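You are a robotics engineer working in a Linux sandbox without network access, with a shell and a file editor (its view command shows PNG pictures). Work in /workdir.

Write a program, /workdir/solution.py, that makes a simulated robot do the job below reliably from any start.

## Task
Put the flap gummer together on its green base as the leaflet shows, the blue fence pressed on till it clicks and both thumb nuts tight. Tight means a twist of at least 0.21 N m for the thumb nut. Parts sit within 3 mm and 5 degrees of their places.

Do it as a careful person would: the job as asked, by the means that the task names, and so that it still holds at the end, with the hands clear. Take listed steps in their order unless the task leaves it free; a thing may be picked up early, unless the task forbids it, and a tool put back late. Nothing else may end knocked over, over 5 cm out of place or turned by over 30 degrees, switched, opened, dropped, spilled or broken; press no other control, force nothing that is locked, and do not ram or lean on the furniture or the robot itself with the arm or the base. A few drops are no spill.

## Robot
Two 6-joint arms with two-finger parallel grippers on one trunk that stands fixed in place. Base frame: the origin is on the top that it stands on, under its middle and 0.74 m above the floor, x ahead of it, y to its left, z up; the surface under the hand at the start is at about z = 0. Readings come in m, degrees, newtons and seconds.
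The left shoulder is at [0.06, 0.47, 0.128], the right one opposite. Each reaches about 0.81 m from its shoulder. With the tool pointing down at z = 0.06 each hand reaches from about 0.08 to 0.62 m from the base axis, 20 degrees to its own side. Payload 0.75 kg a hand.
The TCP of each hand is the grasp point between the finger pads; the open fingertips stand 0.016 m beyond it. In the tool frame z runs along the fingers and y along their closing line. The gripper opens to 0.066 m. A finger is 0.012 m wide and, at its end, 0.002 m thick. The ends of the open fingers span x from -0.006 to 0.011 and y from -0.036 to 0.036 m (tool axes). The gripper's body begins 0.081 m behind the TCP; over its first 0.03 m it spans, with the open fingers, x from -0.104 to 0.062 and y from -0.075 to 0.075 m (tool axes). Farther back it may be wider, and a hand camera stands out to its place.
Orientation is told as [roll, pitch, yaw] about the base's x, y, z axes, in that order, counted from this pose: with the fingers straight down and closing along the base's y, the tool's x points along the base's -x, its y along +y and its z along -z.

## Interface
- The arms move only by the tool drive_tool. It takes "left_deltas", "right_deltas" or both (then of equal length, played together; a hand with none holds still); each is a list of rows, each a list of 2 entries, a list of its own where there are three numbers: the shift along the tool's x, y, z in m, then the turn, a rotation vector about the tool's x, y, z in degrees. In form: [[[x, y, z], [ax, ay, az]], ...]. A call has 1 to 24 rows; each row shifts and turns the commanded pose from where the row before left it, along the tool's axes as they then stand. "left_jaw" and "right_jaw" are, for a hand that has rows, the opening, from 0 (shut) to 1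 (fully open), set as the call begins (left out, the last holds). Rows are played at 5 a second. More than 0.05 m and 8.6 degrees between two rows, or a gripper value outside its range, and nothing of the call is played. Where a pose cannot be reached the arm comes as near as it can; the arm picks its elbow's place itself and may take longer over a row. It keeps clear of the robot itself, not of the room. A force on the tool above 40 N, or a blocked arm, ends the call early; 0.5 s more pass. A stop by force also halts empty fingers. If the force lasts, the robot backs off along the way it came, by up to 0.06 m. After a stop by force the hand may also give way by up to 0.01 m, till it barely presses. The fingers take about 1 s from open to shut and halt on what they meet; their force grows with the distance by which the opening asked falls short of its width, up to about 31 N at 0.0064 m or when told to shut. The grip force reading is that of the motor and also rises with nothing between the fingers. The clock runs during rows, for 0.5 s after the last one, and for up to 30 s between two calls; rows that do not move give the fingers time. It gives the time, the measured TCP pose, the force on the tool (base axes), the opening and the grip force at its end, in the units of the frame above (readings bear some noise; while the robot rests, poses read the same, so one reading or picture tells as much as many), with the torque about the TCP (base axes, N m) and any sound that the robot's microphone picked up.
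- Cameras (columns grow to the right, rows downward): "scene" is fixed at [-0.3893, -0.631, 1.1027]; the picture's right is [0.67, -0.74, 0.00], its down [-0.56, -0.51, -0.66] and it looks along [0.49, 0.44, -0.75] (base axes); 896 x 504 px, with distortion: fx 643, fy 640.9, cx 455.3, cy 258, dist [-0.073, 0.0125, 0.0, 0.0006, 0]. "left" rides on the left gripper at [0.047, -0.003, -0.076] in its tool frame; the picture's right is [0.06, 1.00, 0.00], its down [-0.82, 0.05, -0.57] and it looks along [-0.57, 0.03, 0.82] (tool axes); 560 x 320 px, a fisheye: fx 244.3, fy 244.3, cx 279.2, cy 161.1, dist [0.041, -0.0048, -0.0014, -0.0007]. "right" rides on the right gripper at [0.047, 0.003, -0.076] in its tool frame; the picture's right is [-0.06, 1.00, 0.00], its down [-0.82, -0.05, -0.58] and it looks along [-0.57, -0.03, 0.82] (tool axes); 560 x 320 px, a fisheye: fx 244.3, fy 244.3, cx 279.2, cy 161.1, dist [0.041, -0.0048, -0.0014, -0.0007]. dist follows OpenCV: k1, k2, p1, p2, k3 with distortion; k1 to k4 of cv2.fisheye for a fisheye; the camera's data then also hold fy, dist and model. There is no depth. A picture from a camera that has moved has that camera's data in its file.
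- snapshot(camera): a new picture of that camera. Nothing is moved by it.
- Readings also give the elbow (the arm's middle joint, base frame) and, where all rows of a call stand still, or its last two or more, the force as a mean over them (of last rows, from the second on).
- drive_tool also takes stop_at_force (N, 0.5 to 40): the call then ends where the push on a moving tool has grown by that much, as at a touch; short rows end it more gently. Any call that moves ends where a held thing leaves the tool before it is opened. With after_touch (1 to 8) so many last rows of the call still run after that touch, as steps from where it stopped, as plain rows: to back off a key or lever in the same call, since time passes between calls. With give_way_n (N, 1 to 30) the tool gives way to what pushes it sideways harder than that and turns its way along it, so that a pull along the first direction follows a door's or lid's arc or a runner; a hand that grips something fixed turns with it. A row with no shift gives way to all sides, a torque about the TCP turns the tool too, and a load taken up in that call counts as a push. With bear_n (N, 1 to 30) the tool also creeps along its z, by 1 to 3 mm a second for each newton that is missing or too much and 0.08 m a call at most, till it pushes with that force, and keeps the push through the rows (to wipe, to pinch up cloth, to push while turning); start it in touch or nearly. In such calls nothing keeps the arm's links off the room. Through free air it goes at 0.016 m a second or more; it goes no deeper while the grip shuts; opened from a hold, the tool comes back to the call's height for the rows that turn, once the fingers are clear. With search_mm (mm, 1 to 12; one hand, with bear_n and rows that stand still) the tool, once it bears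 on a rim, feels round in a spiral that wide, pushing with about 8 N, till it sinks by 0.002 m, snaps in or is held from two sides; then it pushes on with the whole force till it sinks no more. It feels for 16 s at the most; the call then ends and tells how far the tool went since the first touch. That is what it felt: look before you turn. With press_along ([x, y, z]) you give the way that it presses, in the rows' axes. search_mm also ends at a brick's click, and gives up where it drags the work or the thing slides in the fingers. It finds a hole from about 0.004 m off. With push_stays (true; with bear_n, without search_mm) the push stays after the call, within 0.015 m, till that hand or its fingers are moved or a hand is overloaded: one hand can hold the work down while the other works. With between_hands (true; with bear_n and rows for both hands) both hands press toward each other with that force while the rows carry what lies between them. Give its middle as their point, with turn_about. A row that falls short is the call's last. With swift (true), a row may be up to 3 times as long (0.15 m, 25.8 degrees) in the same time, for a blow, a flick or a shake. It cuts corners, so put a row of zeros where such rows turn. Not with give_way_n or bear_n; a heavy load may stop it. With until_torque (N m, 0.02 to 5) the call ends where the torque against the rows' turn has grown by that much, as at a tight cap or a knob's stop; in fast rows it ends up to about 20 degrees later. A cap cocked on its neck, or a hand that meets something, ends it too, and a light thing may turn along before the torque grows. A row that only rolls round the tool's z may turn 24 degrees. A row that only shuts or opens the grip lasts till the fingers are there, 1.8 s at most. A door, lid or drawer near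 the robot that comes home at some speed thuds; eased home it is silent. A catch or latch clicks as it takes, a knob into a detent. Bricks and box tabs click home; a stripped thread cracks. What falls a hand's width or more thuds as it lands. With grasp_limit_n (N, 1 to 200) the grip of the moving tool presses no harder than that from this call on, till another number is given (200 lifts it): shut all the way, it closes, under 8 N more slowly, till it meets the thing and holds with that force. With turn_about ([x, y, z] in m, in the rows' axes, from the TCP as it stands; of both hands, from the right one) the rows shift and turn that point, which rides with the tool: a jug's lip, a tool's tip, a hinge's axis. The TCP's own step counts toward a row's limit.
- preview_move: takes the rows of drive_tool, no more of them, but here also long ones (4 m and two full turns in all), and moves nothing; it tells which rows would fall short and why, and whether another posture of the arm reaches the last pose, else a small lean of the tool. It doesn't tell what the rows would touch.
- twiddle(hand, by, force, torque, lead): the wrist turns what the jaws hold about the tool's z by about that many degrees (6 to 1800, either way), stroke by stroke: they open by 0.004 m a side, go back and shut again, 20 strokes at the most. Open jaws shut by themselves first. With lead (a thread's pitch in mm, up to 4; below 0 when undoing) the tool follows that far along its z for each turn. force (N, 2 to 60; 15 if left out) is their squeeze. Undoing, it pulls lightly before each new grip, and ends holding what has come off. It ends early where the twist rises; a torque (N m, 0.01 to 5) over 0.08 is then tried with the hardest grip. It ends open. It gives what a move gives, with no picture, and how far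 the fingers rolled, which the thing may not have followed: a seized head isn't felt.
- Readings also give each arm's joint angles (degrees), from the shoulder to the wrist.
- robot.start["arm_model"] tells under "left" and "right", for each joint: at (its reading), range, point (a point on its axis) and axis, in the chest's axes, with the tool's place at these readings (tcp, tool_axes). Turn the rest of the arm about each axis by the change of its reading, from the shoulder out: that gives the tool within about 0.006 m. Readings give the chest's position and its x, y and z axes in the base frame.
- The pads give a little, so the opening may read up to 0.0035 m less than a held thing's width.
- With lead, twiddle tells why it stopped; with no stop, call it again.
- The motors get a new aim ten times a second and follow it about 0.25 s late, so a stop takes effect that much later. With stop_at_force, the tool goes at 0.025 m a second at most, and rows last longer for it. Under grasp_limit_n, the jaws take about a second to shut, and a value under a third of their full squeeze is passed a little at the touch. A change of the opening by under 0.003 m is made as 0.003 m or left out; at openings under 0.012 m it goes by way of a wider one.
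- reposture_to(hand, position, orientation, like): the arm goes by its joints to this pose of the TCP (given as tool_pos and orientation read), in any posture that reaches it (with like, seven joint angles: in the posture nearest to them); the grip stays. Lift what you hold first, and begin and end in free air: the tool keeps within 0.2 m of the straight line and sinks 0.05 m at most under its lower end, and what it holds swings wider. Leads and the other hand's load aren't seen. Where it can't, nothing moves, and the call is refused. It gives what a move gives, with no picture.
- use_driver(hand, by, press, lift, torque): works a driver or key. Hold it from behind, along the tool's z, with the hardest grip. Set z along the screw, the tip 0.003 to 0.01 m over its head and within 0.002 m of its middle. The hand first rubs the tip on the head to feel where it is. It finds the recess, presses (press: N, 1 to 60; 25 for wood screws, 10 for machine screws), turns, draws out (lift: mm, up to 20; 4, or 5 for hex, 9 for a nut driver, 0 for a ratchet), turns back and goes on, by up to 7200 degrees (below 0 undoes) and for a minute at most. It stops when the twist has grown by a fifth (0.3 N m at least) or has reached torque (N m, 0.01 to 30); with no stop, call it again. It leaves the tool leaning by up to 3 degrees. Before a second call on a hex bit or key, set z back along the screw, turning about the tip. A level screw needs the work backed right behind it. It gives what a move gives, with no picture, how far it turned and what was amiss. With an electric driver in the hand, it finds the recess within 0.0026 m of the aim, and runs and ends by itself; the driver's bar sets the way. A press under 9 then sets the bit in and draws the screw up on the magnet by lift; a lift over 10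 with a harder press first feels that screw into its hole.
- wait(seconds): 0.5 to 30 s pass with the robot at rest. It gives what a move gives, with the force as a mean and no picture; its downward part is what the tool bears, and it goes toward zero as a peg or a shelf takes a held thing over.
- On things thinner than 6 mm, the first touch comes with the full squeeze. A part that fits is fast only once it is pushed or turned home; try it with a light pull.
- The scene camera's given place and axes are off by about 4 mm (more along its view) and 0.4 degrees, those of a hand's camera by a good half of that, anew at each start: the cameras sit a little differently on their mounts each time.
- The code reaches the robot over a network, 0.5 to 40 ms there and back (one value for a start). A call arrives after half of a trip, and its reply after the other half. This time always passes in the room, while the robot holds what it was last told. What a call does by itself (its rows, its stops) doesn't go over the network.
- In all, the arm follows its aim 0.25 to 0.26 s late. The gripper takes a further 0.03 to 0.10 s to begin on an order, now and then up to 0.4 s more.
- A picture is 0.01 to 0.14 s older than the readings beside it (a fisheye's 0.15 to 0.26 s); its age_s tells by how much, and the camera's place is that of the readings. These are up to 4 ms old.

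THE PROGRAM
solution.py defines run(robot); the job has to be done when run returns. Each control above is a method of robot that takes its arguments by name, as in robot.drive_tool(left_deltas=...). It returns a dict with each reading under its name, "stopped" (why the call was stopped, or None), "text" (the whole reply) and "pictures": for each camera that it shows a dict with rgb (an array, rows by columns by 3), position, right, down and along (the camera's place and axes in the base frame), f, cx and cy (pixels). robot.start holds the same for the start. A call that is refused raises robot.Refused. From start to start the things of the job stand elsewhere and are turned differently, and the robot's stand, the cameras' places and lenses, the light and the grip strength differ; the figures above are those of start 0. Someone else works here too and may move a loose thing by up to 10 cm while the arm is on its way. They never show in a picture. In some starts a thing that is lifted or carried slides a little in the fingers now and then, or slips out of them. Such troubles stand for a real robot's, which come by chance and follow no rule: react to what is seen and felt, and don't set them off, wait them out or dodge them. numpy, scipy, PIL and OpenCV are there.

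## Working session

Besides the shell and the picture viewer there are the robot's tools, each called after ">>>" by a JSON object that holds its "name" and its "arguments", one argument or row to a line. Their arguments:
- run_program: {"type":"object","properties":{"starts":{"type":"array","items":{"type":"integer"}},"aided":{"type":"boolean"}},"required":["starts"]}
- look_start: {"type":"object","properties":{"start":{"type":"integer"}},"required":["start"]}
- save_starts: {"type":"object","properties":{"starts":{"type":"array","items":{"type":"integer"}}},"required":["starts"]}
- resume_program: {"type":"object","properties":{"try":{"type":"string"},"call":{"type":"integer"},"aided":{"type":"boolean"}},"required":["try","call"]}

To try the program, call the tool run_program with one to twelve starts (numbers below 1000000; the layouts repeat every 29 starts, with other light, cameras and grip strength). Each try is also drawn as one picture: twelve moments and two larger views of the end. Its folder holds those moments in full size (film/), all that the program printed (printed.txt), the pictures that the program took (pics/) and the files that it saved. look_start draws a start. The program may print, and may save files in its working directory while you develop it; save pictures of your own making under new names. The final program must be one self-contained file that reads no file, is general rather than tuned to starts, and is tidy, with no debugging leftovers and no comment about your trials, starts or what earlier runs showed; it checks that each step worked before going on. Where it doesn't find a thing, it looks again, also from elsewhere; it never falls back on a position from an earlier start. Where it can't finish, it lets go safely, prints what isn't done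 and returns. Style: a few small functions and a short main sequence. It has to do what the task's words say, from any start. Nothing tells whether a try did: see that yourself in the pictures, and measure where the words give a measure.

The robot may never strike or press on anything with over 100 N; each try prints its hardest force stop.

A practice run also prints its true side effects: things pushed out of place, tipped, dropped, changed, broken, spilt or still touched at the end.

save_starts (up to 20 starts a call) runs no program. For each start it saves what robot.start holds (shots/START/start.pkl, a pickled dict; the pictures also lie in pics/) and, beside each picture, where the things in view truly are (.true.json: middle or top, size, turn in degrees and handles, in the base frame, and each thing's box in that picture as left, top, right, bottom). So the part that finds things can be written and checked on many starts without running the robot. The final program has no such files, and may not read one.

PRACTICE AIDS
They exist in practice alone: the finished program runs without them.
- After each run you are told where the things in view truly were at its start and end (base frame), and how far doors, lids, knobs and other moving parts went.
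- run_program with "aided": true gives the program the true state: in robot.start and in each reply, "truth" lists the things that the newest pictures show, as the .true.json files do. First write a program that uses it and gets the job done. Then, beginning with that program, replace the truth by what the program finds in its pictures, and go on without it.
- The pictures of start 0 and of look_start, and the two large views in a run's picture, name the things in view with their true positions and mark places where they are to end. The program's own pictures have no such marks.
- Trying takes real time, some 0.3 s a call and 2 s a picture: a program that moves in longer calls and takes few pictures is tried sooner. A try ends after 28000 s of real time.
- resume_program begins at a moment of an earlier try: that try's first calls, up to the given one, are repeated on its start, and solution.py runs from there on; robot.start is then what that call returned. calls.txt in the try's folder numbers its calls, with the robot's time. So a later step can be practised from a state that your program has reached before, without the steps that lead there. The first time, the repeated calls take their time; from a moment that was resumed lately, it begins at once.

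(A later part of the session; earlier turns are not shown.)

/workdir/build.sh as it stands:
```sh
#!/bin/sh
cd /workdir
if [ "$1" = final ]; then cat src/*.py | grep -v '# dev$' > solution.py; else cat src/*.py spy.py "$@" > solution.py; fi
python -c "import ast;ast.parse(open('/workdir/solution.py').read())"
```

>>> {"name": "run_program", "arguments": {
  "starts": [162,130,144],
  "aided": true
}}

```text
start 162: the program ran to its end; ended at 1288 s after 891 calls; force stops 0; side effects: none; picture: runs/057_start162/film.png
truly, at the start (base frame, m): paste pan middle [0.112, 0.141, 0.011], turned 101.0 degrees; bearing block middle [0.365, 0.206, 0.018], turned 167.0 degrees; bearing block middle [0.241, -0.227, 0.018], turned -170.0 degrees; bearing block middle [0.129, -0.064, 0.018], turned 16.0 degrees; bearing block middle [0.336, -0.24, 0.018], turned 40.0 degrees; gumming roller middle [0.526, 0.209, 0.019], turned 75.0 degrees; rubber roller middle [0.338, 0.358, 0.03], turned -84.0 degrees; feed board middle [0.475, 0.441, 0.01], turned -74.0 degrees; delivery board middle [0.635, 0.309, 0.005], turned -173.0 degrees; bearing cap middle [0.481, 0.025, 0.008], turned 148.0 degrees; bearing cap middle [0.445, -0.101, 0.008], turned -12.0 degrees; tie bar middle [0.462, 0.19, 0.005], turned 98.0 degrees; paper fence middle [0.303, -0.122, 0.008], turned -27.0 degrees; thumb nut middle [0.383, -0.159, 0.008], turned 20.0 degrees; thumb nut middle [0.193, 0.049, 0.008], turned -118.0 degrees; roller rest middle [0.301, 0.355, 0.018], turned -84.0 degrees
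truly, at the end (base frame, m): paste pan middle [0.312, 0.05, 0.023], turned -90.0 degrees; bearing block middle [0.312, 0.122, 0.03], turned -90.0 degrees; bearing block middle [0.312, 0.122, 0.067], turned 90.0 degrees; bearing block middle [0.312, -0.022, 0.067], turned -90.0 degrees; bearing block middle [0.312, -0.022, 0.03], turned -90.0 degrees; gumming roller middle [0.312, 0.042, 0.044], turned -90.0 degrees; rubber roller middle [0.312, 0.049, 0.08], turned -90.0 degrees; feed board middle [0.252, 0.05, 0.062], turned -90.0 degrees; delivery board middle [0.372, 0.049, 0.057], turned -90.0 degrees; bearing cap middle [0.312, -0.022, 0.093], turned 90.0 degrees; bearing cap middle [0.313, 0.122, 0.093], turned 90.0 degrees; tie bar middle [0.331, 0.05, 0.106], turned 90.0 degrees; paper fence middle [0.252, 0.108, 0.07], turned 90.0 degrees; thumb nut middle [0.331, -0.022, 0.118], turned 92.0 degrees; thumb nut middle [0.331, 0.122, 0.118], turned -52.0 degrees; roller rest middle [0.301, 0.355, 0.018], turned -85.0 degrees
-1.9 -0.2 -0.8 | 0.1 0.4 0.0]
 860 !! drive_tool F [-2.2, -4.3, -1.2] {'stopped': 'stopped in row 19 (right hand): the torque grew by the amount asked; the commanded pose is now the measured one', 'stopped in row 19 (right hand)': 'the torque grew by the amount asked; the commanded pose is now the measured one'}
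 861   stroke 92.0 -0.04 0.0291 True
 862    opened [0.2 0.1 -0.8 | -0.1 0.0 0.0] 0.0
 867 MOVE tighten nut right score 0 turn
 872    base 0.84 673 [-0.1 0.5 -0.9 | 0.1 -0.1 -0.3]
 872    nut 0.73 [0.3 0.3 0.1 | -0.0 0.0 -0.0] aim [-0.8 -2.2 26.3 | 0.8 0.8 0.0]
 874    base 0.85 637 [0.0 0.3 -0.8 | 0.1 -0.2 -0.3]
 874    nut 0.75 [0.0 0.2 -0.4 | -0.0 -0.0 -0.0] aim [0.1 1.9 21.4 | 0.1 0.1 0.0]
 876    base 0.83 576 [-0.4 0.0 -1.2 | 0.2 0.0 -0.3]
 876    nut 0.81 [0.4 0.3 -0.0 | -0.0 0.0 -0.0] aim [0.4 1.2 2.6 | 0.1 0.2 0.0]
 884   twists [0.21 0.26 0.31 0.23 0.15 0.12] idle 0.09 w 0.0299 slip 32.9
 885    opened [3.0 2.4 -0.5 | -0.2 -0.2 0.5] 0.1
                                                                                                                                                                                                                                                                                                                                                                                                                                                                                                                                                                                                                                                                                                                                                                                                                                                                                                                                                                                                                                                                                                                                                                                                                                                                                                                                                                                                                                                                                                                                                            cpu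 129 calls 891 peak MB 352

start 130: the program ran to its end; ended at 1310 s after 929 calls; force stops 0; side effects: none; picture: runs/057_start130/film.png
truly, at the start (base frame, m): paste pan middle [0.123, 0.103, 0.011], turned 105.0 degrees; bearing block middle [0.508, -0.026, 0.018], turned 17.0 degrees; bearing block middle [0.393, -0.29, 0.018], turned -148.0 degrees; bearing block middle [0.3, -0.27, 0.018], turned -83.0 degrees; bearing block middle [0.485, -0.153, 0.018], turned -55.0 degrees; gumming roller middle [0.149, 0.305, 0.019], turned -96.0 degrees; rubber roller middle [0.618, 0.243, 0.018], turned -173.0 degrees; feed board middle [0.307, 0.466, 0.01], turned -66.0 degrees; delivery board middle [0.538, 0.355, 0.005], turned 29.0 degrees; bearing cap middle [0.367, -0.362, 0.008], turned 67.0 degrees; bearing cap middle [0.278, -0.192, 0.008], turned 171.0 degrees; tie bar middle [0.436, 0.162, 0.005], turned -66.0 degrees; paper fence middle [0.099, -0.132, 0.008], turned 130.0 degrees; thumb nut middle [0.361, -0.208, 0.008], turned -19.0 degrees; thumb nut middle [0.17, -0.068, 0.008], turned 108.0 degrees; roller rest middle [0.282, 0.285, 0.018], turned -90.0 degrees
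truly, at the end (base frame, m): paste pan middle [0.312, 0.0, 0.023], turned 90.0 degrees; bearing block middle [0.312, -0.072, 0.067], turned 90.0 degrees; bearing block middle [0.313, 0.073, 0.03], turned -90.0 degrees; bearing block middle [0.312, -0.072, 0.03], turned -90.0 degrees; bearing block middle [0.312, 0.073, 0.067], turned 90.0 degrees; gumming roller middle [0.312, -0.008, 0.044], turned -90.0 degrees; rubber roller middle [0.312, 0.0, 0.08], turned 90.0 degrees; feed board middle [0.252, 0.0, 0.062], turned -90.0 degrees; delivery board middle [0.373, 0.0, 0.057], turned 90.0 degrees; bearing cap middle [0.312, 0.073, 0.093], turned -90.0 degrees; bearing cap middle [0.312, -0.072, 0.093], turned -90.0 degrees; tie bar middle [0.331, 0.0, 0.106], turned 90.0 degrees; paper fence middle [0.252, 0.058, 0.07], turned -89.0 degrees; thumb nut middle [0.331, -0.072, 0.118], turned 57.0 degrees; thumb nut middle [0.331, 0.072, 0.118], turned -38.0 degrees; letter g block middle [0.377, -0.425, 0.012], turned -83.0 degrees
-0.3 0.0]
 894 !! drive_tool F [1.7, 3.0, 1.4] {'stopped': 'stopped in row 17 (right hand): the torque grew by the amount asked; the commanded pose is now the measured one', 'stopped in row 17 (right hand)': 'the torque grew by the amount asked; the commanded pose is now the measured one'}
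 895   stroke 67.0 0.01 0.0294 True
 896    opened [-0.2 -0.1 0.0 | 0.0 -0.0 0.0] 0.0
 901 MOVE tighten nut right score 0 turn
 906    base 0.81 659 [-0.0 0.7 0.1 | 0.0 -0.1 -0.0]
 906    nut 0.78 [0.0 0.2 0.1 | -0.0 0.0 0.0] aim [-2.3 -2.4 26.3 | 0.4 0.4 0.0]
 908    base 0.85 631 [-0.1 0.2 -0.1 | 0.1 -0.1 0.0]
 908    nut 0.79 [-0.3 0.1 -0.4 | -0.0 -0.0 0.0] aim [-0.7 0.2 19.5 | -0.2 -0.0 0.0]
 910    base 0.81 538 [0.2 0.2 -0.4 | 0.2 -0.1 0.1]
 910    nut 0.76 [-0.2 0.0 -0.3 | 0.0 -0.0 0.0] aim [0.5 -0.1 -0.1 | -0.1 -0.0 0.0]
 921   twists [0.3  0.28 0.22 0.21 0.11 0.08 0.03 0.21 0.31 0.27] idle 0.05 w 0.0299 slip 22.3
 922    opened [0.0 0.5 0.3 | -0.2 -0.0 0.4] 0.1
                                                                                                                                                                                                                                                                                                                                                                                                                                                                                                                                                                                                                                                                                                                                                                                                                                                                                                                                                                                                                                                                                                                                                                                                                                                                                                                                                                                                                                                                                                                                                            cpu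 143 calls 929 peak MB 346

start 144: the program ran to its end; ended at 1385 s after 923 calls; force stops 0; side effects: none; picture: runs/057_start144/film.png
truly, at the start (base frame, m): paste pan middle [0.46, 0.285, 0.011], turned 52.0 degrees; bearing block middle [0.207, -0.334, 0.018], turned -162.0 degrees; bearing block middle [0.208, -0.166, 0.018], turned 66.0 degrees; bearing block middle [0.135, 0.064, 0.018], turned -180.0 degrees; bearing block middle [0.344, -0.233, 0.018], turned 23.0 degrees; gumming roller middle [0.209, 0.257, 0.03], turned -85.0 degrees; rubber roller middle [0.031, 0.276, 0.018], turned 154.0 degrees; feed board middle [0.361, 0.357, 0.01], turned 92.0 degrees; delivery board middle [0.577, 0.425, 0.005], turned 39.0 degrees; bearing cap middle [0.399, -0.287, 0.008], turned 4.0 degrees; bearing cap middle [0.404, -0.17, 0.008], turned -150.0 degrees; tie bar middle [0.389, 0.108, 0.005], turned 118.0 degrees; paper fence middle [0.081, -0.179, 0.008], turned -69.0 degrees; thumb nut middle [0.275, -0.229, 0.008], turned 117.0 degrees; thumb nut middle [0.123, -0.106, 0.008], turned 103.0 degrees; roller rest middle [0.244, 0.269, 0.018], turned -85.0 degrees
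truly, at the end (base frame, m): paste pan middle [0.262, -0.001, 0.023], turned 90.0 degrees; bearing block middle [0.263, 0.072, 0.03], turned 90.0 degrees; bearing block middle [0.262, 0.072, 0.067], turned 90.0 degrees; gumming roller middle [0.263, -0.008, 0.044], turned -90.0 degrees; rubber roller middle [0.262, 0.0, 0.08], turned -90.0 degrees; feed board middle [0.202, -0.001, 0.062], turned -90.0 degrees; delivery board middle [0.323, 0.0, 0.057], turned 90.0 degrees; bearing cap middle [0.262, 0.072, 0.093], turned 90.0 degrees; bearing cap middle [0.261, -0.072, 0.093], turned 91.0 degrees; tie bar middle [0.281, 0.001, 0.106], turned 90.0 degrees; paper fence middle [0.203, 0.057, 0.07], turned 90.0 degrees; thumb nut middle [0.281, 0.072, 0.118], turned -4.0 degrees; thumb nut middle [0.281, -0.072, 0.118], turned -9.0 degrees; letter g block middle [0.327, -0.425, 0.012], turned -83.0 degrees; letter f block middle [0.333, -0.49, 0.012], turned -92.0 degrees; blue spacer middle [0.227, -0.415, 0.01], turned -89.0 degrees
0.0 0.0] aim [-1.4 -1.4 -2.6 | 0.2 0.3 0.0]
 894 !! drive_tool F [1.4, 2.7, 1.4] {'stopped': 'stopped in row 19 (right hand): the torque grew by the amount asked; the commanded pose is now the measured one', 'stopped in row 19 (right hand)': 'the torque grew by the amount asked; the commanded pose is now the measured one'}
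 895   stroke 86.0 0.0 0.03 True
 896    opened [0.2 -0.4 -0.0 | 0.1 0.1 0.0] 0.1
 901 MOVE tighten nut right score 0 turn
 906    base 0.82 684 [0.4 -0.0 -0.2 | 0.1 -0.5 -0.1]
 906    nut 0.78 [0.3 0.3 -0.7 | -0.0 0.0 -0.0] aim [-1.1 0.1 31.0 | -0.0 0.4 -0.0]
 908    base 0.85 633 [0.1 -0.2 -0.5 | 0.1 -0.4 -0.0]
 908    nut 0.84 [0.4 0.2 -0.5 | -0.0 0.0 -0.0] aim [0.2 1.4 18.7 | 0.2 -0.0 -0.0]
 910    base 0.77 534 [0.2 -0.3 -0.2 | 0.1 -0.4 -0.0]
 910    nut 0.85 [0.9 0.4 0.2 | 0.0 0.0 -0.0] aim [1.3 1.0 -0.5 | 0.3 -0.0 -0.0]
 916   twists [0.06 0.27 0.36 0.45] idle 0.05 w 0.0293  32.9
 917    opened [-0.2 0.7 -0.2 | -0.1 -0.2 1.0] 0.1
                                                                                                                                                                                                                                                                                                                                                                                                                                                                                                                                                                                                                                                                                                                                                                                                                                                                                                                                                                                                                                                                                                                                                                                                                                                                                                                                                                                                                                                                                                                                                            cpu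 142 calls 923 peak MB 355
```

```bash
cd /workdir; ./build.sh final; cp solution.py final_058.py; diff final_055.py solution.py | head -80; grep -nE "# dev|say\(|pickle|open\(|truth" solution.py | head; python -m pyflakes solution.py 2>/dev/null | head
```

```text
1017a1018
> WALLS = Shape(box(0, 1000, -3000, 1000, -1000, 2000, 'table'), box(-3000, 1000, 0, 1000, -1000, 2000, 'table'))
1047a1049,1050
>         x, y, _ = self.cells[self.depth(self.bare) > 0.02].T
>         self.corner = np.array([x[y > -0.25].max(initial=0.6), y.max(initial=self.span - 0.02)]) + 0.02
1049,1053c1052,1055
<         x, y, _ = self.cells[self.free > 0.02].T
<         self.corner = np.array([max(x.max(), 0.6), max(y.max(), self.span - 0.02)]) + 0.02
<         walls = Shape(box(0, 1000, -3000, 1000, -1000, 2000, 'table'), box(-3000, 1000, 0, 1000, -1000, 2000, 'table'))
<         self.leaflets = self.find_leaflets()
<         self.things = [*self.robot, Thing(walls, flat(*self.corner)), *self.leaflets]
---
> 
>     def depth(self, area):
>         """How far each cell lies inside an area."""
>         return cv2.distanceTransform(area.astype(np.uint8), cv2.DIST_L2, 5) * self.CELL
1056c1058
<         """Take things that are known by themselves off the chart, with their shadows."""
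---
>         """Take things that are known by themselves off the chart, with their shadows, and read the rest anew."""
1058c1060,1061
<         self.free = cv2.distanceTransform((self.bare | self.known).astype(np.uint8), cv2.DIST_L2, 5) * self.CELL
---
>         self.free, self.leaflets = self.depth(self.bare | self.known), self.find_leaflets()
>         self.things = [*self.robot, Thing(WALLS, flat(*self.corner)), *self.leaflets]
1062,1064c1065,1067
<         layer = cv2.GaussianBlur(np.where(self.weight > 0, self.bare - 0.5, 0), (0, 0), 1.5)
<         probes = [(layer, x, y, weight / 27) for y in np.linspace(-0.19, 0.19, 9)
<                   for x, weight in ((-0.01, 1), (0.01, -1), (0.06, -0.5), (0.12, -0.5))]
---
>         layer = cv2.GaussianBlur(0.5 * self.bare - 0.5 * ((self.weight > 0) & ~self.bare & ~self.known), (0, 0), 1.2)
>         probes = [(layer, x, y, weight / 51) for y in np.linspace(-0.19, 0.19, 17)
>                   for x, weight in ((-0.01, 1), (0.01, -1.4), (0.06, -0.3), (0.12, -0.3))]
1068,1069c1071,1076
<         peaks = (best >= cv2.dilate(best, np.ones((81, 41)))) & (best > 0.4)
<         return [Thing(STAND, flat(*at, yaw) @ tilted(lean=26)) for at, yaw in zip(self.cells[peaks], turn[peaks])]
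---
>         leaflets = []
>         while best.max() > 0.42:
>             peak = np.unravel_index(best.argmax(), best.shape)
>             leaflets.append(Thing(STAND, flat(*self.cells[peak], turn[peak]) @ tilted(lean=26)))
>             best *= abs(self.cells[..., 1] - self.cells[peak][1]) > STAND.size[1]
>         return leaflets
1114a1122,1125
>     def add(self, part):
>         self.parts.append(part)
>         self.room.erase([part])
> 
1406c1417
<                     return bench.parts.append(part)
---
>                     return bench.add(part)
1408c1419
<             return bench.parts.append(part)
---
>             return bench.add(part)
```

>>> {"name": "run_program", "arguments": {
  "starts": [166,167,168,169,170,171,172,173,188,191]
}}

```text
start 166: the program ran to its end; ended at 1356 s after 915 calls; force stops 0; side effects: none; picture: runs/058_start166/film.png
truly, at the start (base frame, m): paste pan middle [0.41, 0.311, 0.011], turned -93.0 degrees; bearing block middle [0.188, -0.034, 0.018], turned 49.0 degrees; bearing block middle [0.213, -0.269, 0.018], turned 20.0 degrees; bearing block middle [0.116, 0.005, 0.018], turned -178.0 degrees; bearing block middle [0.327, -0.274, 0.018], turned 95.0 degrees; gumming roller middle [0.141, 0.159, 0.019], turned -152.0 degrees; rubber roller middle [0.609, 0.427, 0.018], turned -81.0 degrees; feed board middle [0.448, 0.52, 0.01], turned 89.0 degrees; delivery board middle [0.535, 0.437, 0.005], turned 87.0 degrees; bearing cap middle [0.279, 0.201, 0.008], turned -133.0 degrees; bearing cap middle [0.327, -0.155, 0.008], turned -82.0 degrees; tie bar middle [0.483, 0.165, 0.005], turned -85.0 degrees; paper fence middle [0.428, -0.092, 0.008], turned -76.0 degrees; thumb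 nut middle [0.409, -0.223, 0.008], turned -140.0 degrees; thumb nut middle [0.127, -0.09, 0.008], turned -76.0 degrees; letter e block middle [0.377, -0.505, 0.012], turned -92.0 degrees
truly, at the end (base frame, m): paste pan middle [0.313, 0.049, 0.023], turned -90.0 degrees; bearing block middle [0.313, 0.122, 0.03], turned -90.0 degrees; bearing block middle [0.312, -0.022, 0.03], turned -90.0 degrees; bearing block middle [0.311, -0.022, 0.067], turned -90.0 degrees; bearing block middle [0.312, 0.122, 0.067], turned 90.0 degrees; gumming roller middle [0.312, 0.042, 0.044], turned -90.0 degrees; rubber roller middle [0.312, 0.049, 0.08], turned -90.0 degrees; feed board middle [0.253, 0.049, 0.062], turned -90.0 degrees; delivery board middle [0.373, 0.049, 0.057], turned -90.0 degrees; bearing cap middle [0.313, 0.122, 0.093], turned 90.0 degrees; bearing cap middle [0.312, -0.022, 0.093], turned -90.0 degrees; tie bar middle [0.331, 0.05, 0.106], turned -90.0 degrees; paper fence middle [0.253, 0.107, 0.07], turned -90.0 degrees; thumb nut middle [0.331, 0.122, 0.118], turned -112.0 degrees; thumb nut middle [0.331, -0.022, 0.118], turned 147.0 degrees; letter g block middle [0.377, -0.375, 0.012], turned -83.0 degrees
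the bearing cap is not where it was

start 167: the program ran to its end; ended at 1290 s after 873 calls; force stops 0; side effects: none; picture: runs/058_start167/film.png
truly, at the start (base frame, m): paste pan middle [0.396, 0.34, 0.011], turned -88.0 degrees; bearing block middle [0.118, 0.214, 0.018], turned -48.0 degrees; bearing block middle [0.239, -0.045, 0.018], turned -51.0 degrees; bearing block middle [0.319, -0.114, 0.018], turned 19.0 degrees; bearing block middle [0.458, -0.096, 0.018], turned -168.0 degrees; gumming roller middle [0.147, 0.319, 0.019], turned -7.0 degrees; rubber roller middle [0.44, 0.37, 0.018], turned -88.0 degrees; feed board middle [0.401, 0.56, 0.01], turned -81.0 degrees; delivery board middle [0.591, 0.472, 0.005], turned -170.0 degrees; bearing cap middle [0.45, 0.123, 0.008], turned -122.0 degrees; bearing cap middle [0.443, -0.03, 0.008], turned 86.0 degrees; tie bar middle [0.492, 0.33, 0.005], turned -89.0 degrees; paper fence middle [0.447, -0.196, 0.008], turned 65.0 degrees; thumb nut middle [0.066, 0.078, 0.008], turned 138.0 degrees; thumb nut middle [0.378, -0.099, 0.008], turned 163.0 degrees; roller rest middle [0.282, 0.435, 0.018], turned -90.0 degrees
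truly, at the end (base frame, m): paste pan middle [0.312, 0.149, 0.023], turned -90.0 degrees; bearing block middle [0.313, 0.222, 0.03], turned 90.0 degrees; bearing block middle [0.312, 0.077, 0.03], turned 90.0 degrees; bearing block middle [0.312, 0.222, 0.067], turned -90.0 degrees; bearing block middle [0.312, 0.078, 0.067], turned 90.0 degrees; gumming roller middle [0.313, 0.141, 0.044], turned -90.0 degrees; rubber roller middle [0.312, 0.15, 0.08], turned -90.0 degrees; feed board middle [0.252, 0.149, 0.062], turned -89.0 degrees; delivery board middle [0.372, 0.15, 0.057], turned -90.0 degrees; bearing cap middle [0.312, 0.222, 0.093], turned -90.0 degrees; bearing cap middle [0.313, 0.077, 0.093], turned -90.0 degrees; tie bar middle [0.331, 0.151, 0.106], turned -90.0 degrees; paper fence middle [0.251, 0.207, 0.07], turned -89.0 degrees; thumb nut middle [0.331, 0.078, 0.118], turned -24.0 degrees; thumb nut middle [0.331, 0.222, 0.118], turned -142.0 degrees; roller rest middle [0.282, 0.435, 0.018], turned -90.0 degrees

start 168: the program ran to its end; ended at 1253 s after 865 calls; force stops 0; side effects: none; picture: runs/058_start168/film.png
truly, at the start (base frame, m): paste pan middle [0.325, 0.194, 0.011], turned 102.0 degrees; bearing block middle [0.1, -0.037, 0.018], turned -93.0 degrees; bearing block middle [0.428, -0.008, 0.018], turned 117.0 degrees; bearing block middle [0.402, -0.295, 0.018], turned 109.0 degrees; bearing block middle [0.285, -0.208, 0.018], turned 169.0 degrees; gumming roller middle [0.04, 0.163, 0.023], turned -174.0 degrees; rubber roller middle [0.51, 0.504, 0.018], turned -173.0 degrees; feed board middle [0.34, 0.503, 0.01], turned -78.0 degrees; delivery board middle [0.554, 0.357, 0.005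], turned -120.0 degrees; bearing cap middle [0.38, -0.186, 0.008], turned 154.0 degrees; bearing cap middle [0.426, -0.109, 0.008], turned 134.0 degrees; tie bar middle [0.45, 0.163, 0.005], turned -92.0 degrees; paper fence middle [0.141, -0.353, 0.008], turned 123.0 degrees; thumb nut middle [0.069, -0.249, 0.008], turned -44.0 degrees; thumb nut middle [0.314, -0.28, 0.008], turned -78.0 degrees; roller rest middle [0.129, 0.199, 0.018], turned -91.0 degrees
truly, at the end (base frame, m): paste pan middle [0.262, -0.001, 0.023], turned 90.0 degrees; bearing block middle [0.262, 0.072, 0.03], turned -90.0 degrees; bearing block middle [0.262, -0.072, 0.067], turned -90.0 degrees; bearing block middle [0.262, -0.072, 0.03], turned -90.0 degrees; bearing block middle [0.262, 0.072, 0.067], turned -90.0 degrees; gumming roller middle [0.263, -0.008, 0.044], turned -90.0 degrees; rubber roller middle [0.263, 0.0, 0.08], turned 90.0 degrees; feed board middle [0.202, -0.001, 0.062], turned -91.0 degrees; delivery board middle [0.322, 0.0, 0.057], turned -90.0 degrees; bearing cap middle [0.262, 0.072, 0.093], turned -90.0 degrees; bearing cap middle [0.262, -0.072, 0.093], turned -90.0 degrees; tie bar middle [0.281, 0.0, 0.106], turned -90.0 degrees; paper fence middle [0.203, 0.057, 0.07], turned -90.0 degrees; thumb nut middle [0.281, 0.072, 0.118], turned -95.0 degrees; thumb nut middle [0.281, -0.072, 0.118], turned -25.0 degrees; letter g block middle [0.327, -0.425, 0.012], turned -83.0 degrees
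the paste pan is not where it was

start 169: the program ran to its end; ended at 1286 s after 884 calls; force stops 0; side effects: none; picture: runs/058_start169/film.png
truly, at the start (base frame, m): paste pan middle [0.396, 0.239, 0.011], turned -102.0 degrees; bearing block middle [0.386, -0.316, 0.018], turned 159.0 degrees; bearing block middle [0.359, -0.102, 0.018], turned -20.0 degrees; bearing block middle [0.168, 0.029, 0.018], turned -15.0 degrees; bearing block middle [0.48, -0.182, 0.018], turned -173.0 degrees; rubber roller middle [0.387, 0.033, 0.03], turned -27.0 degrees; feed board middle [0.289, 0.501, 0.01], turned 164.0 degrees; delivery board middle [0.479, 0.401, 0.005], turned -105.0 degrees; bearing cap middle [0.38, -0.188, 0.008], turned -44.0 degrees; bearing cap middle [0.209, -0.107, 0.008], turned -33.0 degrees; tie bar middle [0.492, 0.206, 0.005], turned -84.0 degrees; paper fence middle [0.174, -0.265, 0.008], turned -160.0 degrees; thumb nut middle [0.592, -0.248, 0.008], turned -106.0 degrees; thumb nut middle [0.22, -0.195, 0.008], turned 128.0 degrees; blue spacer middle [0.277, -0.365, 0.01], turned -89.0 degrees; letter g block middle [0.377, -0.375, 0.012], turned -83.0 degrees
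truly, at the end (base frame, m): paste pan middle [0.312, 0.049, 0.023], turned -90.0 degrees; bearing block middle [0.312, -0.022, 0.03], turned 90.0 degrees; bearing block middle [0.312, -0.022, 0.067], turned 90.0 degrees; bearing block middle [0.313, 0.122, 0.03], turned 90.0 degrees; bearing block middle [0.312, 0.122, 0.067], turned 90.0 degrees; gumming roller middle [0.312, 0.041, 0.044], turned -90.0 degrees; rubber roller middle [0.313, 0.049, 0.08], turned 90.0 degrees; feed board middle [0.252, 0.05, 0.062], turned -90.0 degrees; delivery board middle [0.372, 0.05, 0.057], turned -90.0 degrees; bearing cap middle [0.312, -0.022, 0.093], turned 90.0 degrees; bearing cap middle [0.312, 0.122, 0.093], turned -90.0 degrees; tie bar middle [0.331, 0.05, 0.106], turned -90.0 degrees; paper fence middle [0.252, 0.108, 0.07], turned 90.0 degrees; thumb nut middle [0.331, -0.022, 0.118], turned -157.0 degrees; thumb nut middle [0.331, 0.122, 0.118], turned 69.0 degrees; letter g block middle [0.377, -0.375, 0.012], turned -83.0 degrees

start 170: the program ran to its end; ended at 1226 s after 861 calls; force stops 0; side effects: none; picture: runs/058_start170/film.png
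truly, at the start (base frame, m): paste pan middle [0.436, 0.225, 0.011], turned 97.0 degrees; bearing block middle [0.11, 0.042, 0.018], turned -3.0 degrees; bearing block middle [0.456, 0.037, 0.018], turned -64.0 degrees; bearing block middle [0.401, -0.286, 0.018], turned 62.0 degrees; bearing block middle [0.456, 0.101, 0.018], turned -98.0 degrees; gumming roller middle [0.104, 0.181, 0.019], turned -65.0 degrees; rubber roller middle [0.645, 0.323, 0.018], turned -57.0 degrees; feed board middle [0.307, 0.528, 0.01], turned -149.0 degrees; delivery board middle [0.522, 0.455, 0.005], turned -76.0 degrees; bearing cap middle [0.399, -0.082, 0.008], turned -68.0 degrees; bearing cap middle [0.111, -0.077, 0.008], turned 83.0 degrees; tie bar middle [0.497, 0.244, 0.005], turned -89.0 degrees; paper fence middle [0.214, -0.293, 0.008], turned -157.0 degrees; thumb nut middle [0.268, -0.195, 0.008], turned -67.0 degrees; thumb nut middle [0.164, 0.049, 0.008], turned -159.0 degrees; roller rest middle [0.282, 0.335, 0.018], turned -90.0 degrees
truly, at the end (base frame, m): paste pan middle [0.312, 0.049, 0.023], turned 90.0 degrees; bearing block middle [0.312, -0.022, 0.067], turned 90.0 degrees; bearing block middle [0.312, 0.122, 0.067], turned 90.0 degrees; bearing block middle [0.312, -0.022, 0.03], turned -90.0 degrees; bearing block middle [0.312, 0.122, 0.03], turned -90.0 degrees; gumming roller middle [0.312, 0.041, 0.044], turned -90.0 degrees; rubber roller middle [0.312, 0.049, 0.08], turned 90.0 degrees; feed board middle [0.252, 0.049, 0.062], turned -91.0 degrees; delivery board middle [0.372, 0.05, 0.057], turned -90.0 degrees; bearing cap middle [0.313, 0.122, 0.093], turned -91.0 degrees; bearing cap middle [0.311, -0.022, 0.093], turned -90.0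 degrees; tie bar middle [0.331, 0.05, 0.106], turned -90.0 degrees; paper fence middle [0.253, 0.107, 0.07], turned 90.0 degrees; thumb nut middle [0.331, -0.022, 0.118], turned -3.0 degrees; thumb nut middle [0.331, 0.122, 0.118], turned -126.0 degrees; letter g block middle [0.377, -0.375, 0.012], turned -83.0 degrees

start 171: the program ran to its end; ended at 1244 s after 868 calls; force stops 0; side effects: none; picture: runs/058_start171/film.png
truly, at the start (base frame, m): paste pan middle [0.369, 0.156, 0.011], turned -120.0 degrees; bearing block middle [0.154, -0.192, 0.018], turned -147.0 degrees; bearing block middle [0.231, -0.163, 0.018], turned 84.0 degrees; bearing block middle [0.16, -0.358, 0.018], turned -99.0 degrees; bearing block middle [0.415, 0.041, 0.018], turned -48.0 degrees; gumming roller middle [0.085, 0.242, 0.019], turned 132.0 degrees; rubber roller middle [0.279, 0.313, 0.03], turned -88.0 degrees; feed board middle [0.371, 0.359, 0.01], turned -69.0 degrees; delivery board middle [0.55, 0.364, 0.005], turned 104.0 degrees; bearing cap middle [0.407, -0.058, 0.008], turned -17.0 degrees; bearing cap middle [0.413, -0.145, 0.008], turned -98.0 degrees; tie bar middle [0.442, 0.18, 0.005], turned -89.0 degrees; paper fence middle [0.095, 0.029, 0.008], turned -170.0 degrees; thumb nut middle [0.383, -0.205, 0.008], turned 83.0 degrees; thumb nut middle [0.253, -0.233, 0.008], turned -99.0 degrees; roller rest middle [0.242, 0.311, 0.018], turned -88.0 degrees
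truly, at the end (base frame, m): paste pan middle [0.262, 0.0, 0.023], turned -90.0 degrees; bearing block middle [0.262, -0.072, 0.03], turned 90.0 degrees; bearing block middle [0.262, -0.072, 0.067], turned 90.0 degrees; bearing block middle [0.262, 0.072, 0.067], turned 90.0 degrees; bearing block middle [0.261, 0.072, 0.03], turned 90.0 degrees; gumming roller middle [0.262, -0.009, 0.044], turned -90.0 degrees; rubber roller middle [0.262, -0.001, 0.08], turned -90.0 degrees; feed board middle [0.202, -0.001, 0.062], turned -90.0 degrees; delivery board middle [0.322, 0.0, 0.057], turned 90.0 degrees; bearing cap middle [0.262, 0.072, 0.093], turned -90.0 degrees; bearing cap middle [0.262, -0.072, 0.093], turned 90.0 degrees; tie bar middle [0.28, 0.0, 0.106], turned -90.0 degrees; paper fence middle [0.202, 0.057, 0.07], turned 90.0 degrees; thumb nut middle [0.281, 0.072, 0.118], turned -174.0 degrees; thumb nut middle [0.281, -0.072, 0.118], turned -30.0 degrees; letter g block middle [0.327, -0.425, 0.012], turned -83.0 degrees
the feed board is not where it was
the left arm stopped: stopped in row 5 (left hand): the held thing left the tool; the commanded pose is now the measured one

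start 172: the program ran to its end; ended at 1128 s after 803 calls; force stops 0; side effects: none; picture: runs/058_start172/film.png
truly, at the start (base frame, m): paste pan middle [0.433, 0.287, 0.011], turned -97.0 degrees; bearing block middle [0.461, 0.155, 0.018], turned 80.0 degrees; bearing block middle [0.312, -0.211, 0.018], turned 81.0 degrees; bearing block middle [0.425, -0.134, 0.018], turned 62.0 degrees; bearing block middle [0.126, 0.032, 0.018], turned 145.0 degrees; gumming roller middle [0.142, 0.283, 0.019], turned -106.0 degrees; rubber roller middle [0.123, 0.122, 0.018], turned 11.0 degrees; feed board middle [0.63, 0.398, 0.01], turned 87.0 degrees; delivery board middle [0.336, 0.515, 0.005], turned -82.0 degrees; bearing cap middle [0.463, -0.226, 0.008], turned -5.0 degrees; bearing cap middle [0.452, 0.022, 0.008], turned 146.0 degrees; tie bar middle [0.504, 0.33, 0.005], turned 94.0 degrees; paper fence middle [0.446, -0.313, 0.008], turned -89.0 degrees; thumb nut middle [0.169, -0.185, 0.008], turned -157.0 degrees; thumb nut middle [0.515, -0.274, 0.008], turned 93.0 degrees; blue spacer middle [0.277, -0.365, 0.01], turned -89.0 degrees
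truly, at the end (base frame, m): paste pan middle [0.312, 0.049, 0.023], turned -90.0 degrees; bearing block middle [0.312, 0.121, 0.03], turned 90.0 degrees; bearing block middle [0.312, -0.022, 0.03], turned -90.0 degrees; bearing block middle [0.312, -0.022, 0.067], turned -90.0 degrees; bearing block middle [0.312, 0.122, 0.067], turned 90.0 degrees; gumming roller middle [0.312, 0.041, 0.044], turned -90.0 degrees; rubber roller middle [0.312, 0.049, 0.08], turned 90.0 degrees; feed board middle [0.252, 0.049, 0.062], turned -90.0 degrees; delivery board middle [0.372, 0.05, 0.057], turned -90.0 degrees; bearing cap middle [0.312, -0.022, 0.093], turned -90.0 degrees; bearing cap middle [0.312, 0.122, 0.093], turned 90.0 degrees; tie bar middle [0.33, 0.05, 0.106], turned 90.0 degrees; paper fence middle [0.252, 0.107, 0.07], turned 90.0 degrees; thumb nut middle [0.331, 0.122, 0.118], turned -128.0 degrees; thumb nut middle [0.331, -0.022, 0.118], turned 98.0 degrees; letter f block middle [0.383, -0.44, 0.012], turned -92.0 degrees

start 173: the program ran to its end; ended at 1355 s after 939 calls; force stops 0; side effects: none; picture: runs/058_start173/film.png
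truly, at the start (base frame, m): paste pan middle [0.46, 0.285, 0.011], turned 52.0 degrees; bearing block middle [0.207, -0.334, 0.018], turned -162.0 degrees; bearing block middle [0.208, -0.166, 0.018], turned 66.0 degrees; bearing block middle [0.135, 0.064, 0.018], turned -180.0 degrees; bearing block middle [0.343, -0.233, 0.018], turned 23.0 degrees; gumming roller middle [0.21, 0.257, 0.03], turned -85.0 degrees; rubber roller middle [0.031, 0.276, 0.018], turned 154.0 degrees; feed board middle [0.361, 0.357, 0.01], turned 92.0 degrees; delivery board middle [0.577, 0.425, 0.005], turned 39.0 degrees; bearing cap middle [0.399, -0.287, 0.008], turned 4.0 degrees; bearing cap middle [0.403, -0.17, 0.008], turned -150.0 degrees; tie bar middle [0.389, 0.108, 0.005], turned 118.0 degrees; paper fence middle [0.081, -0.179, 0.008], turned -69.0 degrees; thumb nut middle [0.275, -0.23, 0.008], turned 117.0 degrees; thumb nut middle [0.123, -0.106, 0.008], turned 103.0 degrees; roller rest middle [0.244, 0.269, 0.018], turned -85.0 degrees
truly, at the end (base frame, m): paste pan middle [0.263, -0.001, 0.023], turned 90.0 degrees; bearing block middle [0.262, 0.072, 0.067], turned -91.0 degrees; bearing block middle [0.262, -0.072, 0.03], turned -90.0 degrees; bearing block middle [0.261, -0.072, 0.067], turned -90.0 degrees; bearing block middle [0.263, 0.072, 0.03], turned -90.0 degrees; gumming roller middle [0.262, -0.008, 0.044], turned -90.0 degrees; rubber roller middle [0.261, 0.0, 0.08], turned -90.0 degrees; feed board middle [0.202, -0.001, 0.062], turned -90.0 degrees; delivery board middle [0.322, -0.001, 0.057], turned 90.0 degrees; bearing cap middle [0.262, -0.072, 0.093], turned -90.0 degrees; bearing cap middle [0.262, 0.073, 0.093], turned -90.0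 degrees; tie bar middle [0.28, 0.001, 0.106], turned 90.0 degrees; paper fence middle [0.202, 0.057, 0.07], turned -90.0 degrees; thumb nut middle [0.281, 0.072, 0.118], turned 154.0 degrees; thumb nut middle [0.281, -0.072, 0.118], turned 20.0 degrees; letter g block middle [0.327, -0.425, 0.012], turned -83.0 degrees
the feed board has been moved
the feed board is not where it was

start 188: the program ran to its end; ended at 1432 s after 983 calls; force stops 0; side effects: none; picture: runs/058_start188/film.png
truly, at the start (base frame, m): paste pan middle [0.123, 0.103, 0.011], turned 105.0 degrees; bearing block middle [0.508, -0.026, 0.018], turned 17.0 degrees; bearing block middle [0.393, -0.29, 0.018], turned -148.0 degrees; bearing block middle [0.3, -0.27, 0.018], turned -83.0 degrees; bearing block middle [0.485, -0.153, 0.018], turned -55.0 degrees; gumming roller middle [0.149, 0.305, 0.019], turned -96.0 degrees; rubber roller middle [0.618, 0.243, 0.018], turned -173.0 degrees; feed board middle [0.307, 0.466, 0.01], turned -66.0 degrees; delivery board middle [0.538, 0.355, 0.005], turned 29.0 degrees; bearing cap middle [0.367, -0.362, 0.008], turned 67.0 degrees; bearing cap middle [0.278, -0.192, 0.008], turned 171.0 degrees; tie bar middle [0.436, 0.162, 0.005], turned -66.0 degrees; paper fence middle [0.099, -0.132, 0.008], turned 130.0 degrees; thumb nut middle [0.361, -0.208, 0.008], turned -19.0 degrees; thumb nut middle [0.17, -0.068, 0.008], turned 108.0 degrees; roller rest middle [0.282, 0.285, 0.018], turned -90.0 degrees
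truly, at the end (base frame, m): paste pan middle [0.312, -0.001, 0.023], turned -90.0 degrees; bearing block middle [0.311, -0.072, 0.067], turned -90.0 degrees; bearing block middle [0.312, 0.073, 0.03], turned -90.0 degrees; bearing block middle [0.312, -0.072, 0.03], turned -90.0 degrees; bearing block middle [0.311, 0.072, 0.067], turned 90.0 degrees; gumming roller middle [0.311, -0.008, 0.044], turned -90.0 degrees; rubber roller middle [0.311, -0.001, 0.08], turned 90.0 degrees; feed board middle [0.252, -0.001, 0.062], turned -89.0 degrees; delivery board middle [0.372, 0.0, 0.057], turned 90.0 degrees; bearing cap middle [0.313, -0.072, 0.093], turned -90.0 degrees; bearing cap middle [0.313, 0.072, 0.093], turned -91.0 degrees; tie bar middle [0.331, 0.0, 0.106], turned 90.0 degrees; paper fence middle [0.251, 0.057, 0.07], turned -89.0 degrees; thumb nut middle [0.331, -0.072, 0.118], turned 54.0 degrees; thumb nut middle [0.331, 0.072, 0.118], turned 144.0 degrees; letter g block middle [0.377, -0.425, 0.012], turned -83.0 degrees
the delivery board is not where it was
the rubber roller does not sit right

start 191: the program ran to its end; ended at 1264 s after 875 calls; force stops 0; side effects: none; picture: runs/058_start191/film.png
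truly, at the start (base frame, m): paste pan middle [0.112, 0.141, 0.011], turned 101.0 degrees; bearing block middle [0.365, 0.206, 0.018], turned 167.0 degrees; bearing block middle [0.241, -0.227, 0.018], turned -170.0 degrees; bearing block middle [0.129, -0.064, 0.018], turned 16.0 degrees; bearing block middle [0.336, -0.24, 0.018], turned 40.0 degrees; gumming roller middle [0.526, 0.209, 0.019], turned 75.0 degrees; rubber roller middle [0.337, 0.358, 0.03], turned -84.0 degrees; feed board middle [0.475, 0.441, 0.01], turned -74.0 degrees; delivery board middle [0.635, 0.309, 0.005], turned -173.0 degrees; bearing cap middle [0.481, 0.025, 0.008], turned 148.0 degrees; bearing cap middle [0.445, -0.101, 0.008], turned -12.0 degrees; tie bar middle [0.462, 0.191, 0.005], turned 98.0 degrees; paper fence middle [0.303, -0.122, 0.008], turned -27.0 degrees; thumb nut middle [0.384, -0.159, 0.008], turned 20.0 degrees; thumb nut middle [0.193, 0.049, 0.008], turned -118.0 degrees; roller rest middle [0.301, 0.355, 0.018], turned -84.0 degrees
truly, at the end (base frame, m): paste pan middle [0.313, 0.05, 0.023], turned 90.0 degrees; bearing block middle [0.312, 0.122, 0.03], turned -90.0 degrees; bearing block middle [0.311, -0.022, 0.03], turned 90.0 degrees; bearing block middle [0.312, -0.022, 0.067], turned -90.0 degrees; bearing block middle [0.312, 0.123, 0.067], turned 90.0 degrees; gumming roller middle [0.312, 0.041, 0.044], turned -90.0 degrees; rubber roller middle [0.312, 0.049, 0.08], turned -90.0 degrees; feed board middle [0.252, 0.051, 0.062], turned -90.0 degrees; delivery board middle [0.372, 0.05, 0.057], turned -90.0 degrees; bearing cap middle [0.312, -0.022, 0.093], turned 90.0 degrees; bearing cap middle [0.313, 0.122, 0.093], turned 90.0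 degrees; tie bar middle [0.331, 0.05, 0.106], turned 90.0 degrees; paper fence middle [0.252, 0.109, 0.07], turned 90.0 degrees; thumb nut middle [0.331, -0.022, 0.118], turned 90.0 degrees; thumb nut middle [0.331, 0.122, 0.118], turned 141.0 degrees; letter g block middle [0.377, -0.375, 0.012], turned -83.0 degrees
```

```bash
cd /workdir; md5sum solution.py final_058.py runs/058_start166/solution.py; for d in runs/058_start*; do echo "== $d"; cat $d/printed.txt; done; ls runs/058_start171/film
```

```text
f6c52a1f4b6e238281a60d7ca1be0958  solution.py
f6c52a1f4b6e238281a60d7ca1be0958  final_058.py
f6c52a1f4b6e238281a60d7ca1be0958  runs/058_start166/solution.py
== runs/058_start166
the bearing cap is not where it was
== runs/058_start167
== runs/058_start168
the paste pan is not where it was
== runs/058_start169
== runs/058_start170
== runs/058_start171
the feed board is not where it was
the left arm stopped: stopped in row 5 (left hand): the held thing left the tool; the commanded pose is now the measured one
== runs/058_start172
== runs/058_start173
the feed board has been moved
the feed board is not where it was
== runs/058_start188
the delivery board is not where it was
the rubber roller does not sit right
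== runs/058_start191
00_0s.png
01_42s.png
02_78s.png
03_127s.png
04_207s.png
05_298s.png
06_415s.png
07_578s.png
08_750s.png
09_928s.png
10_1085s.png
11_1244s.png
```

View /workdir/runs/058_start171/film.png

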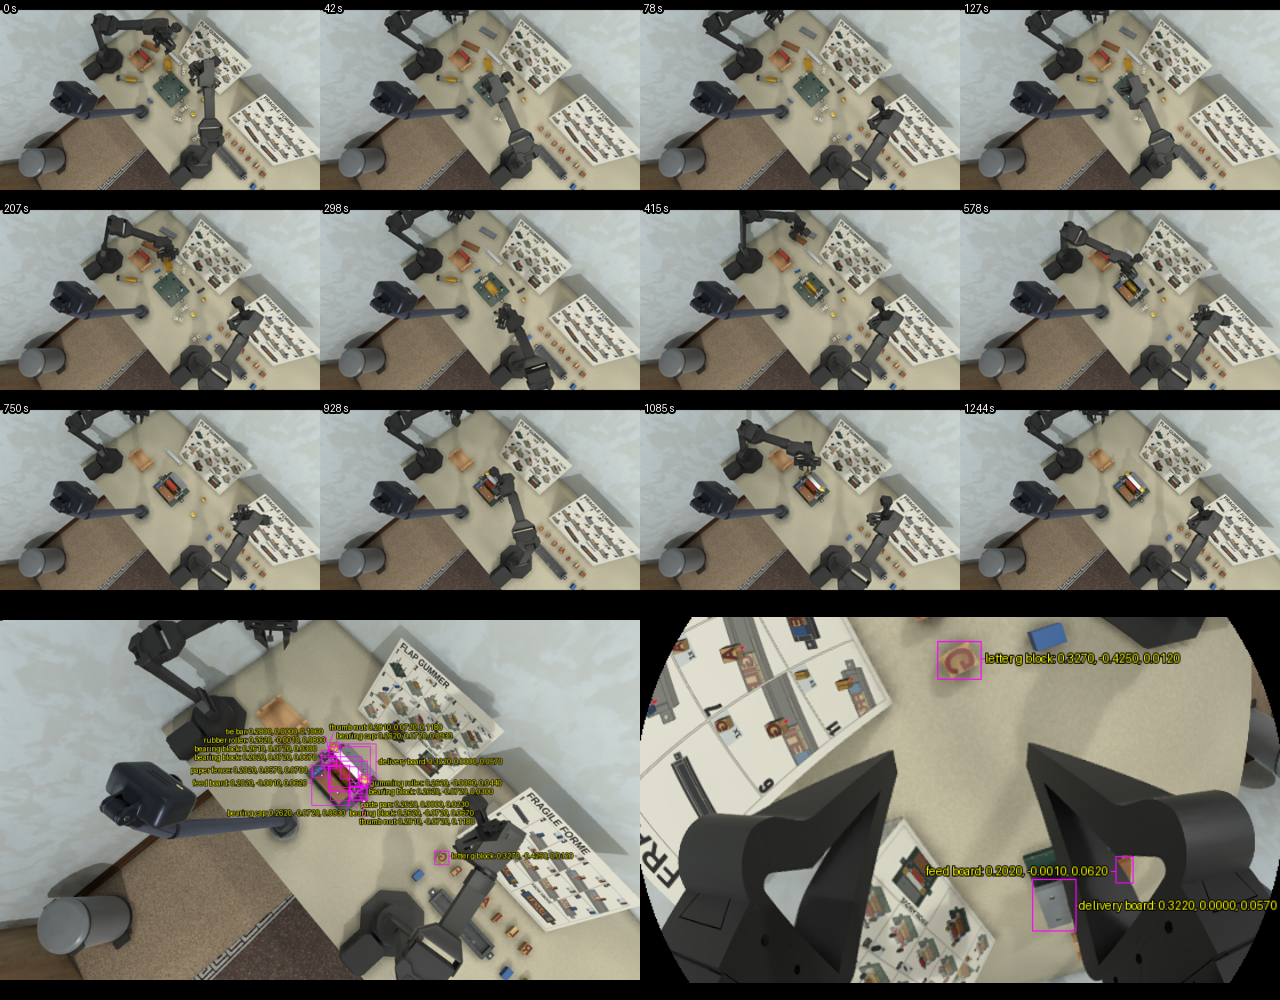

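View /workdir/runs/058_start188/film.png

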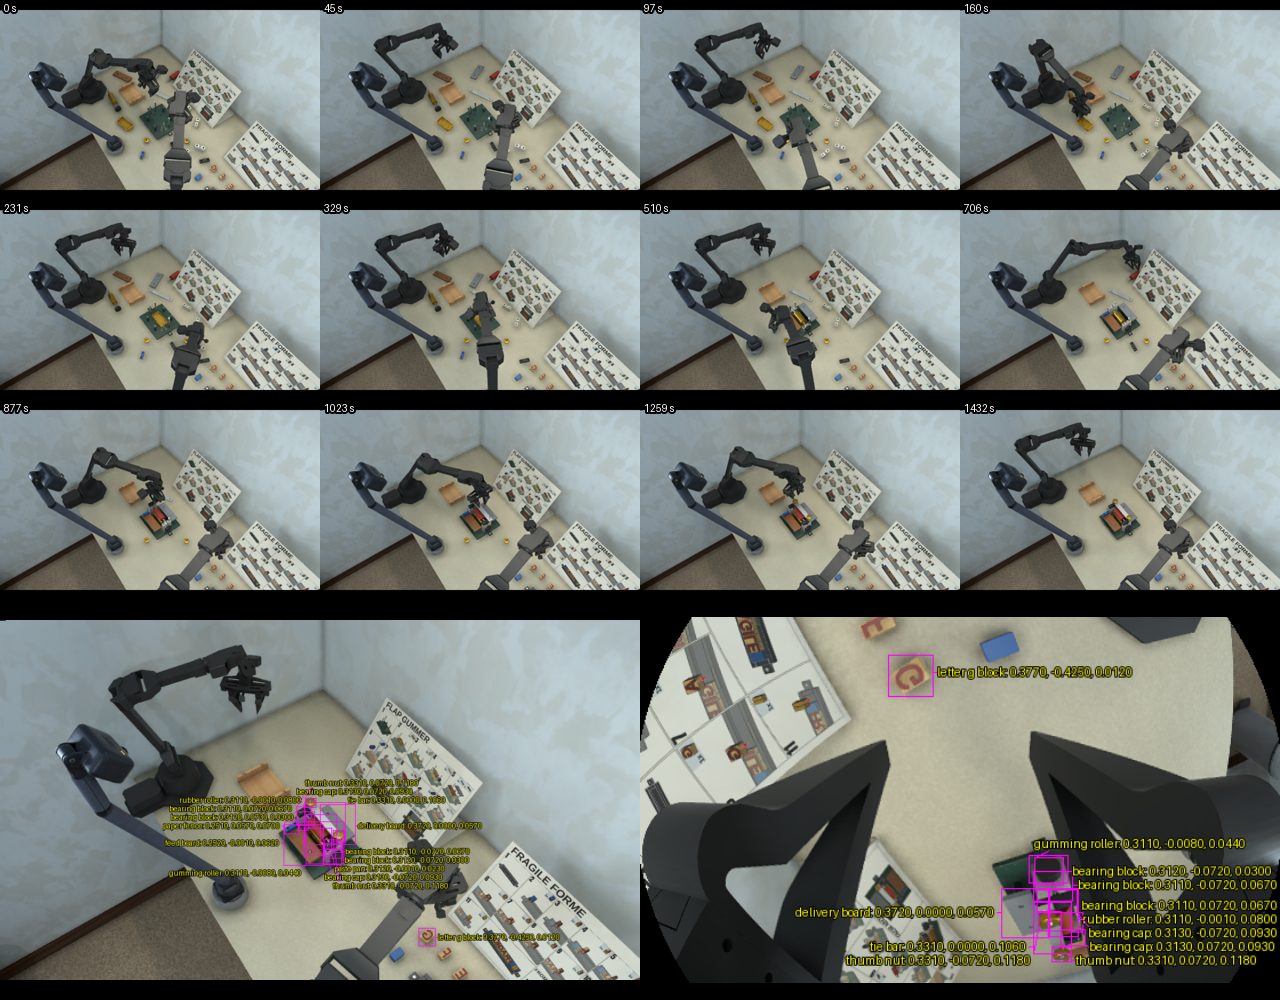

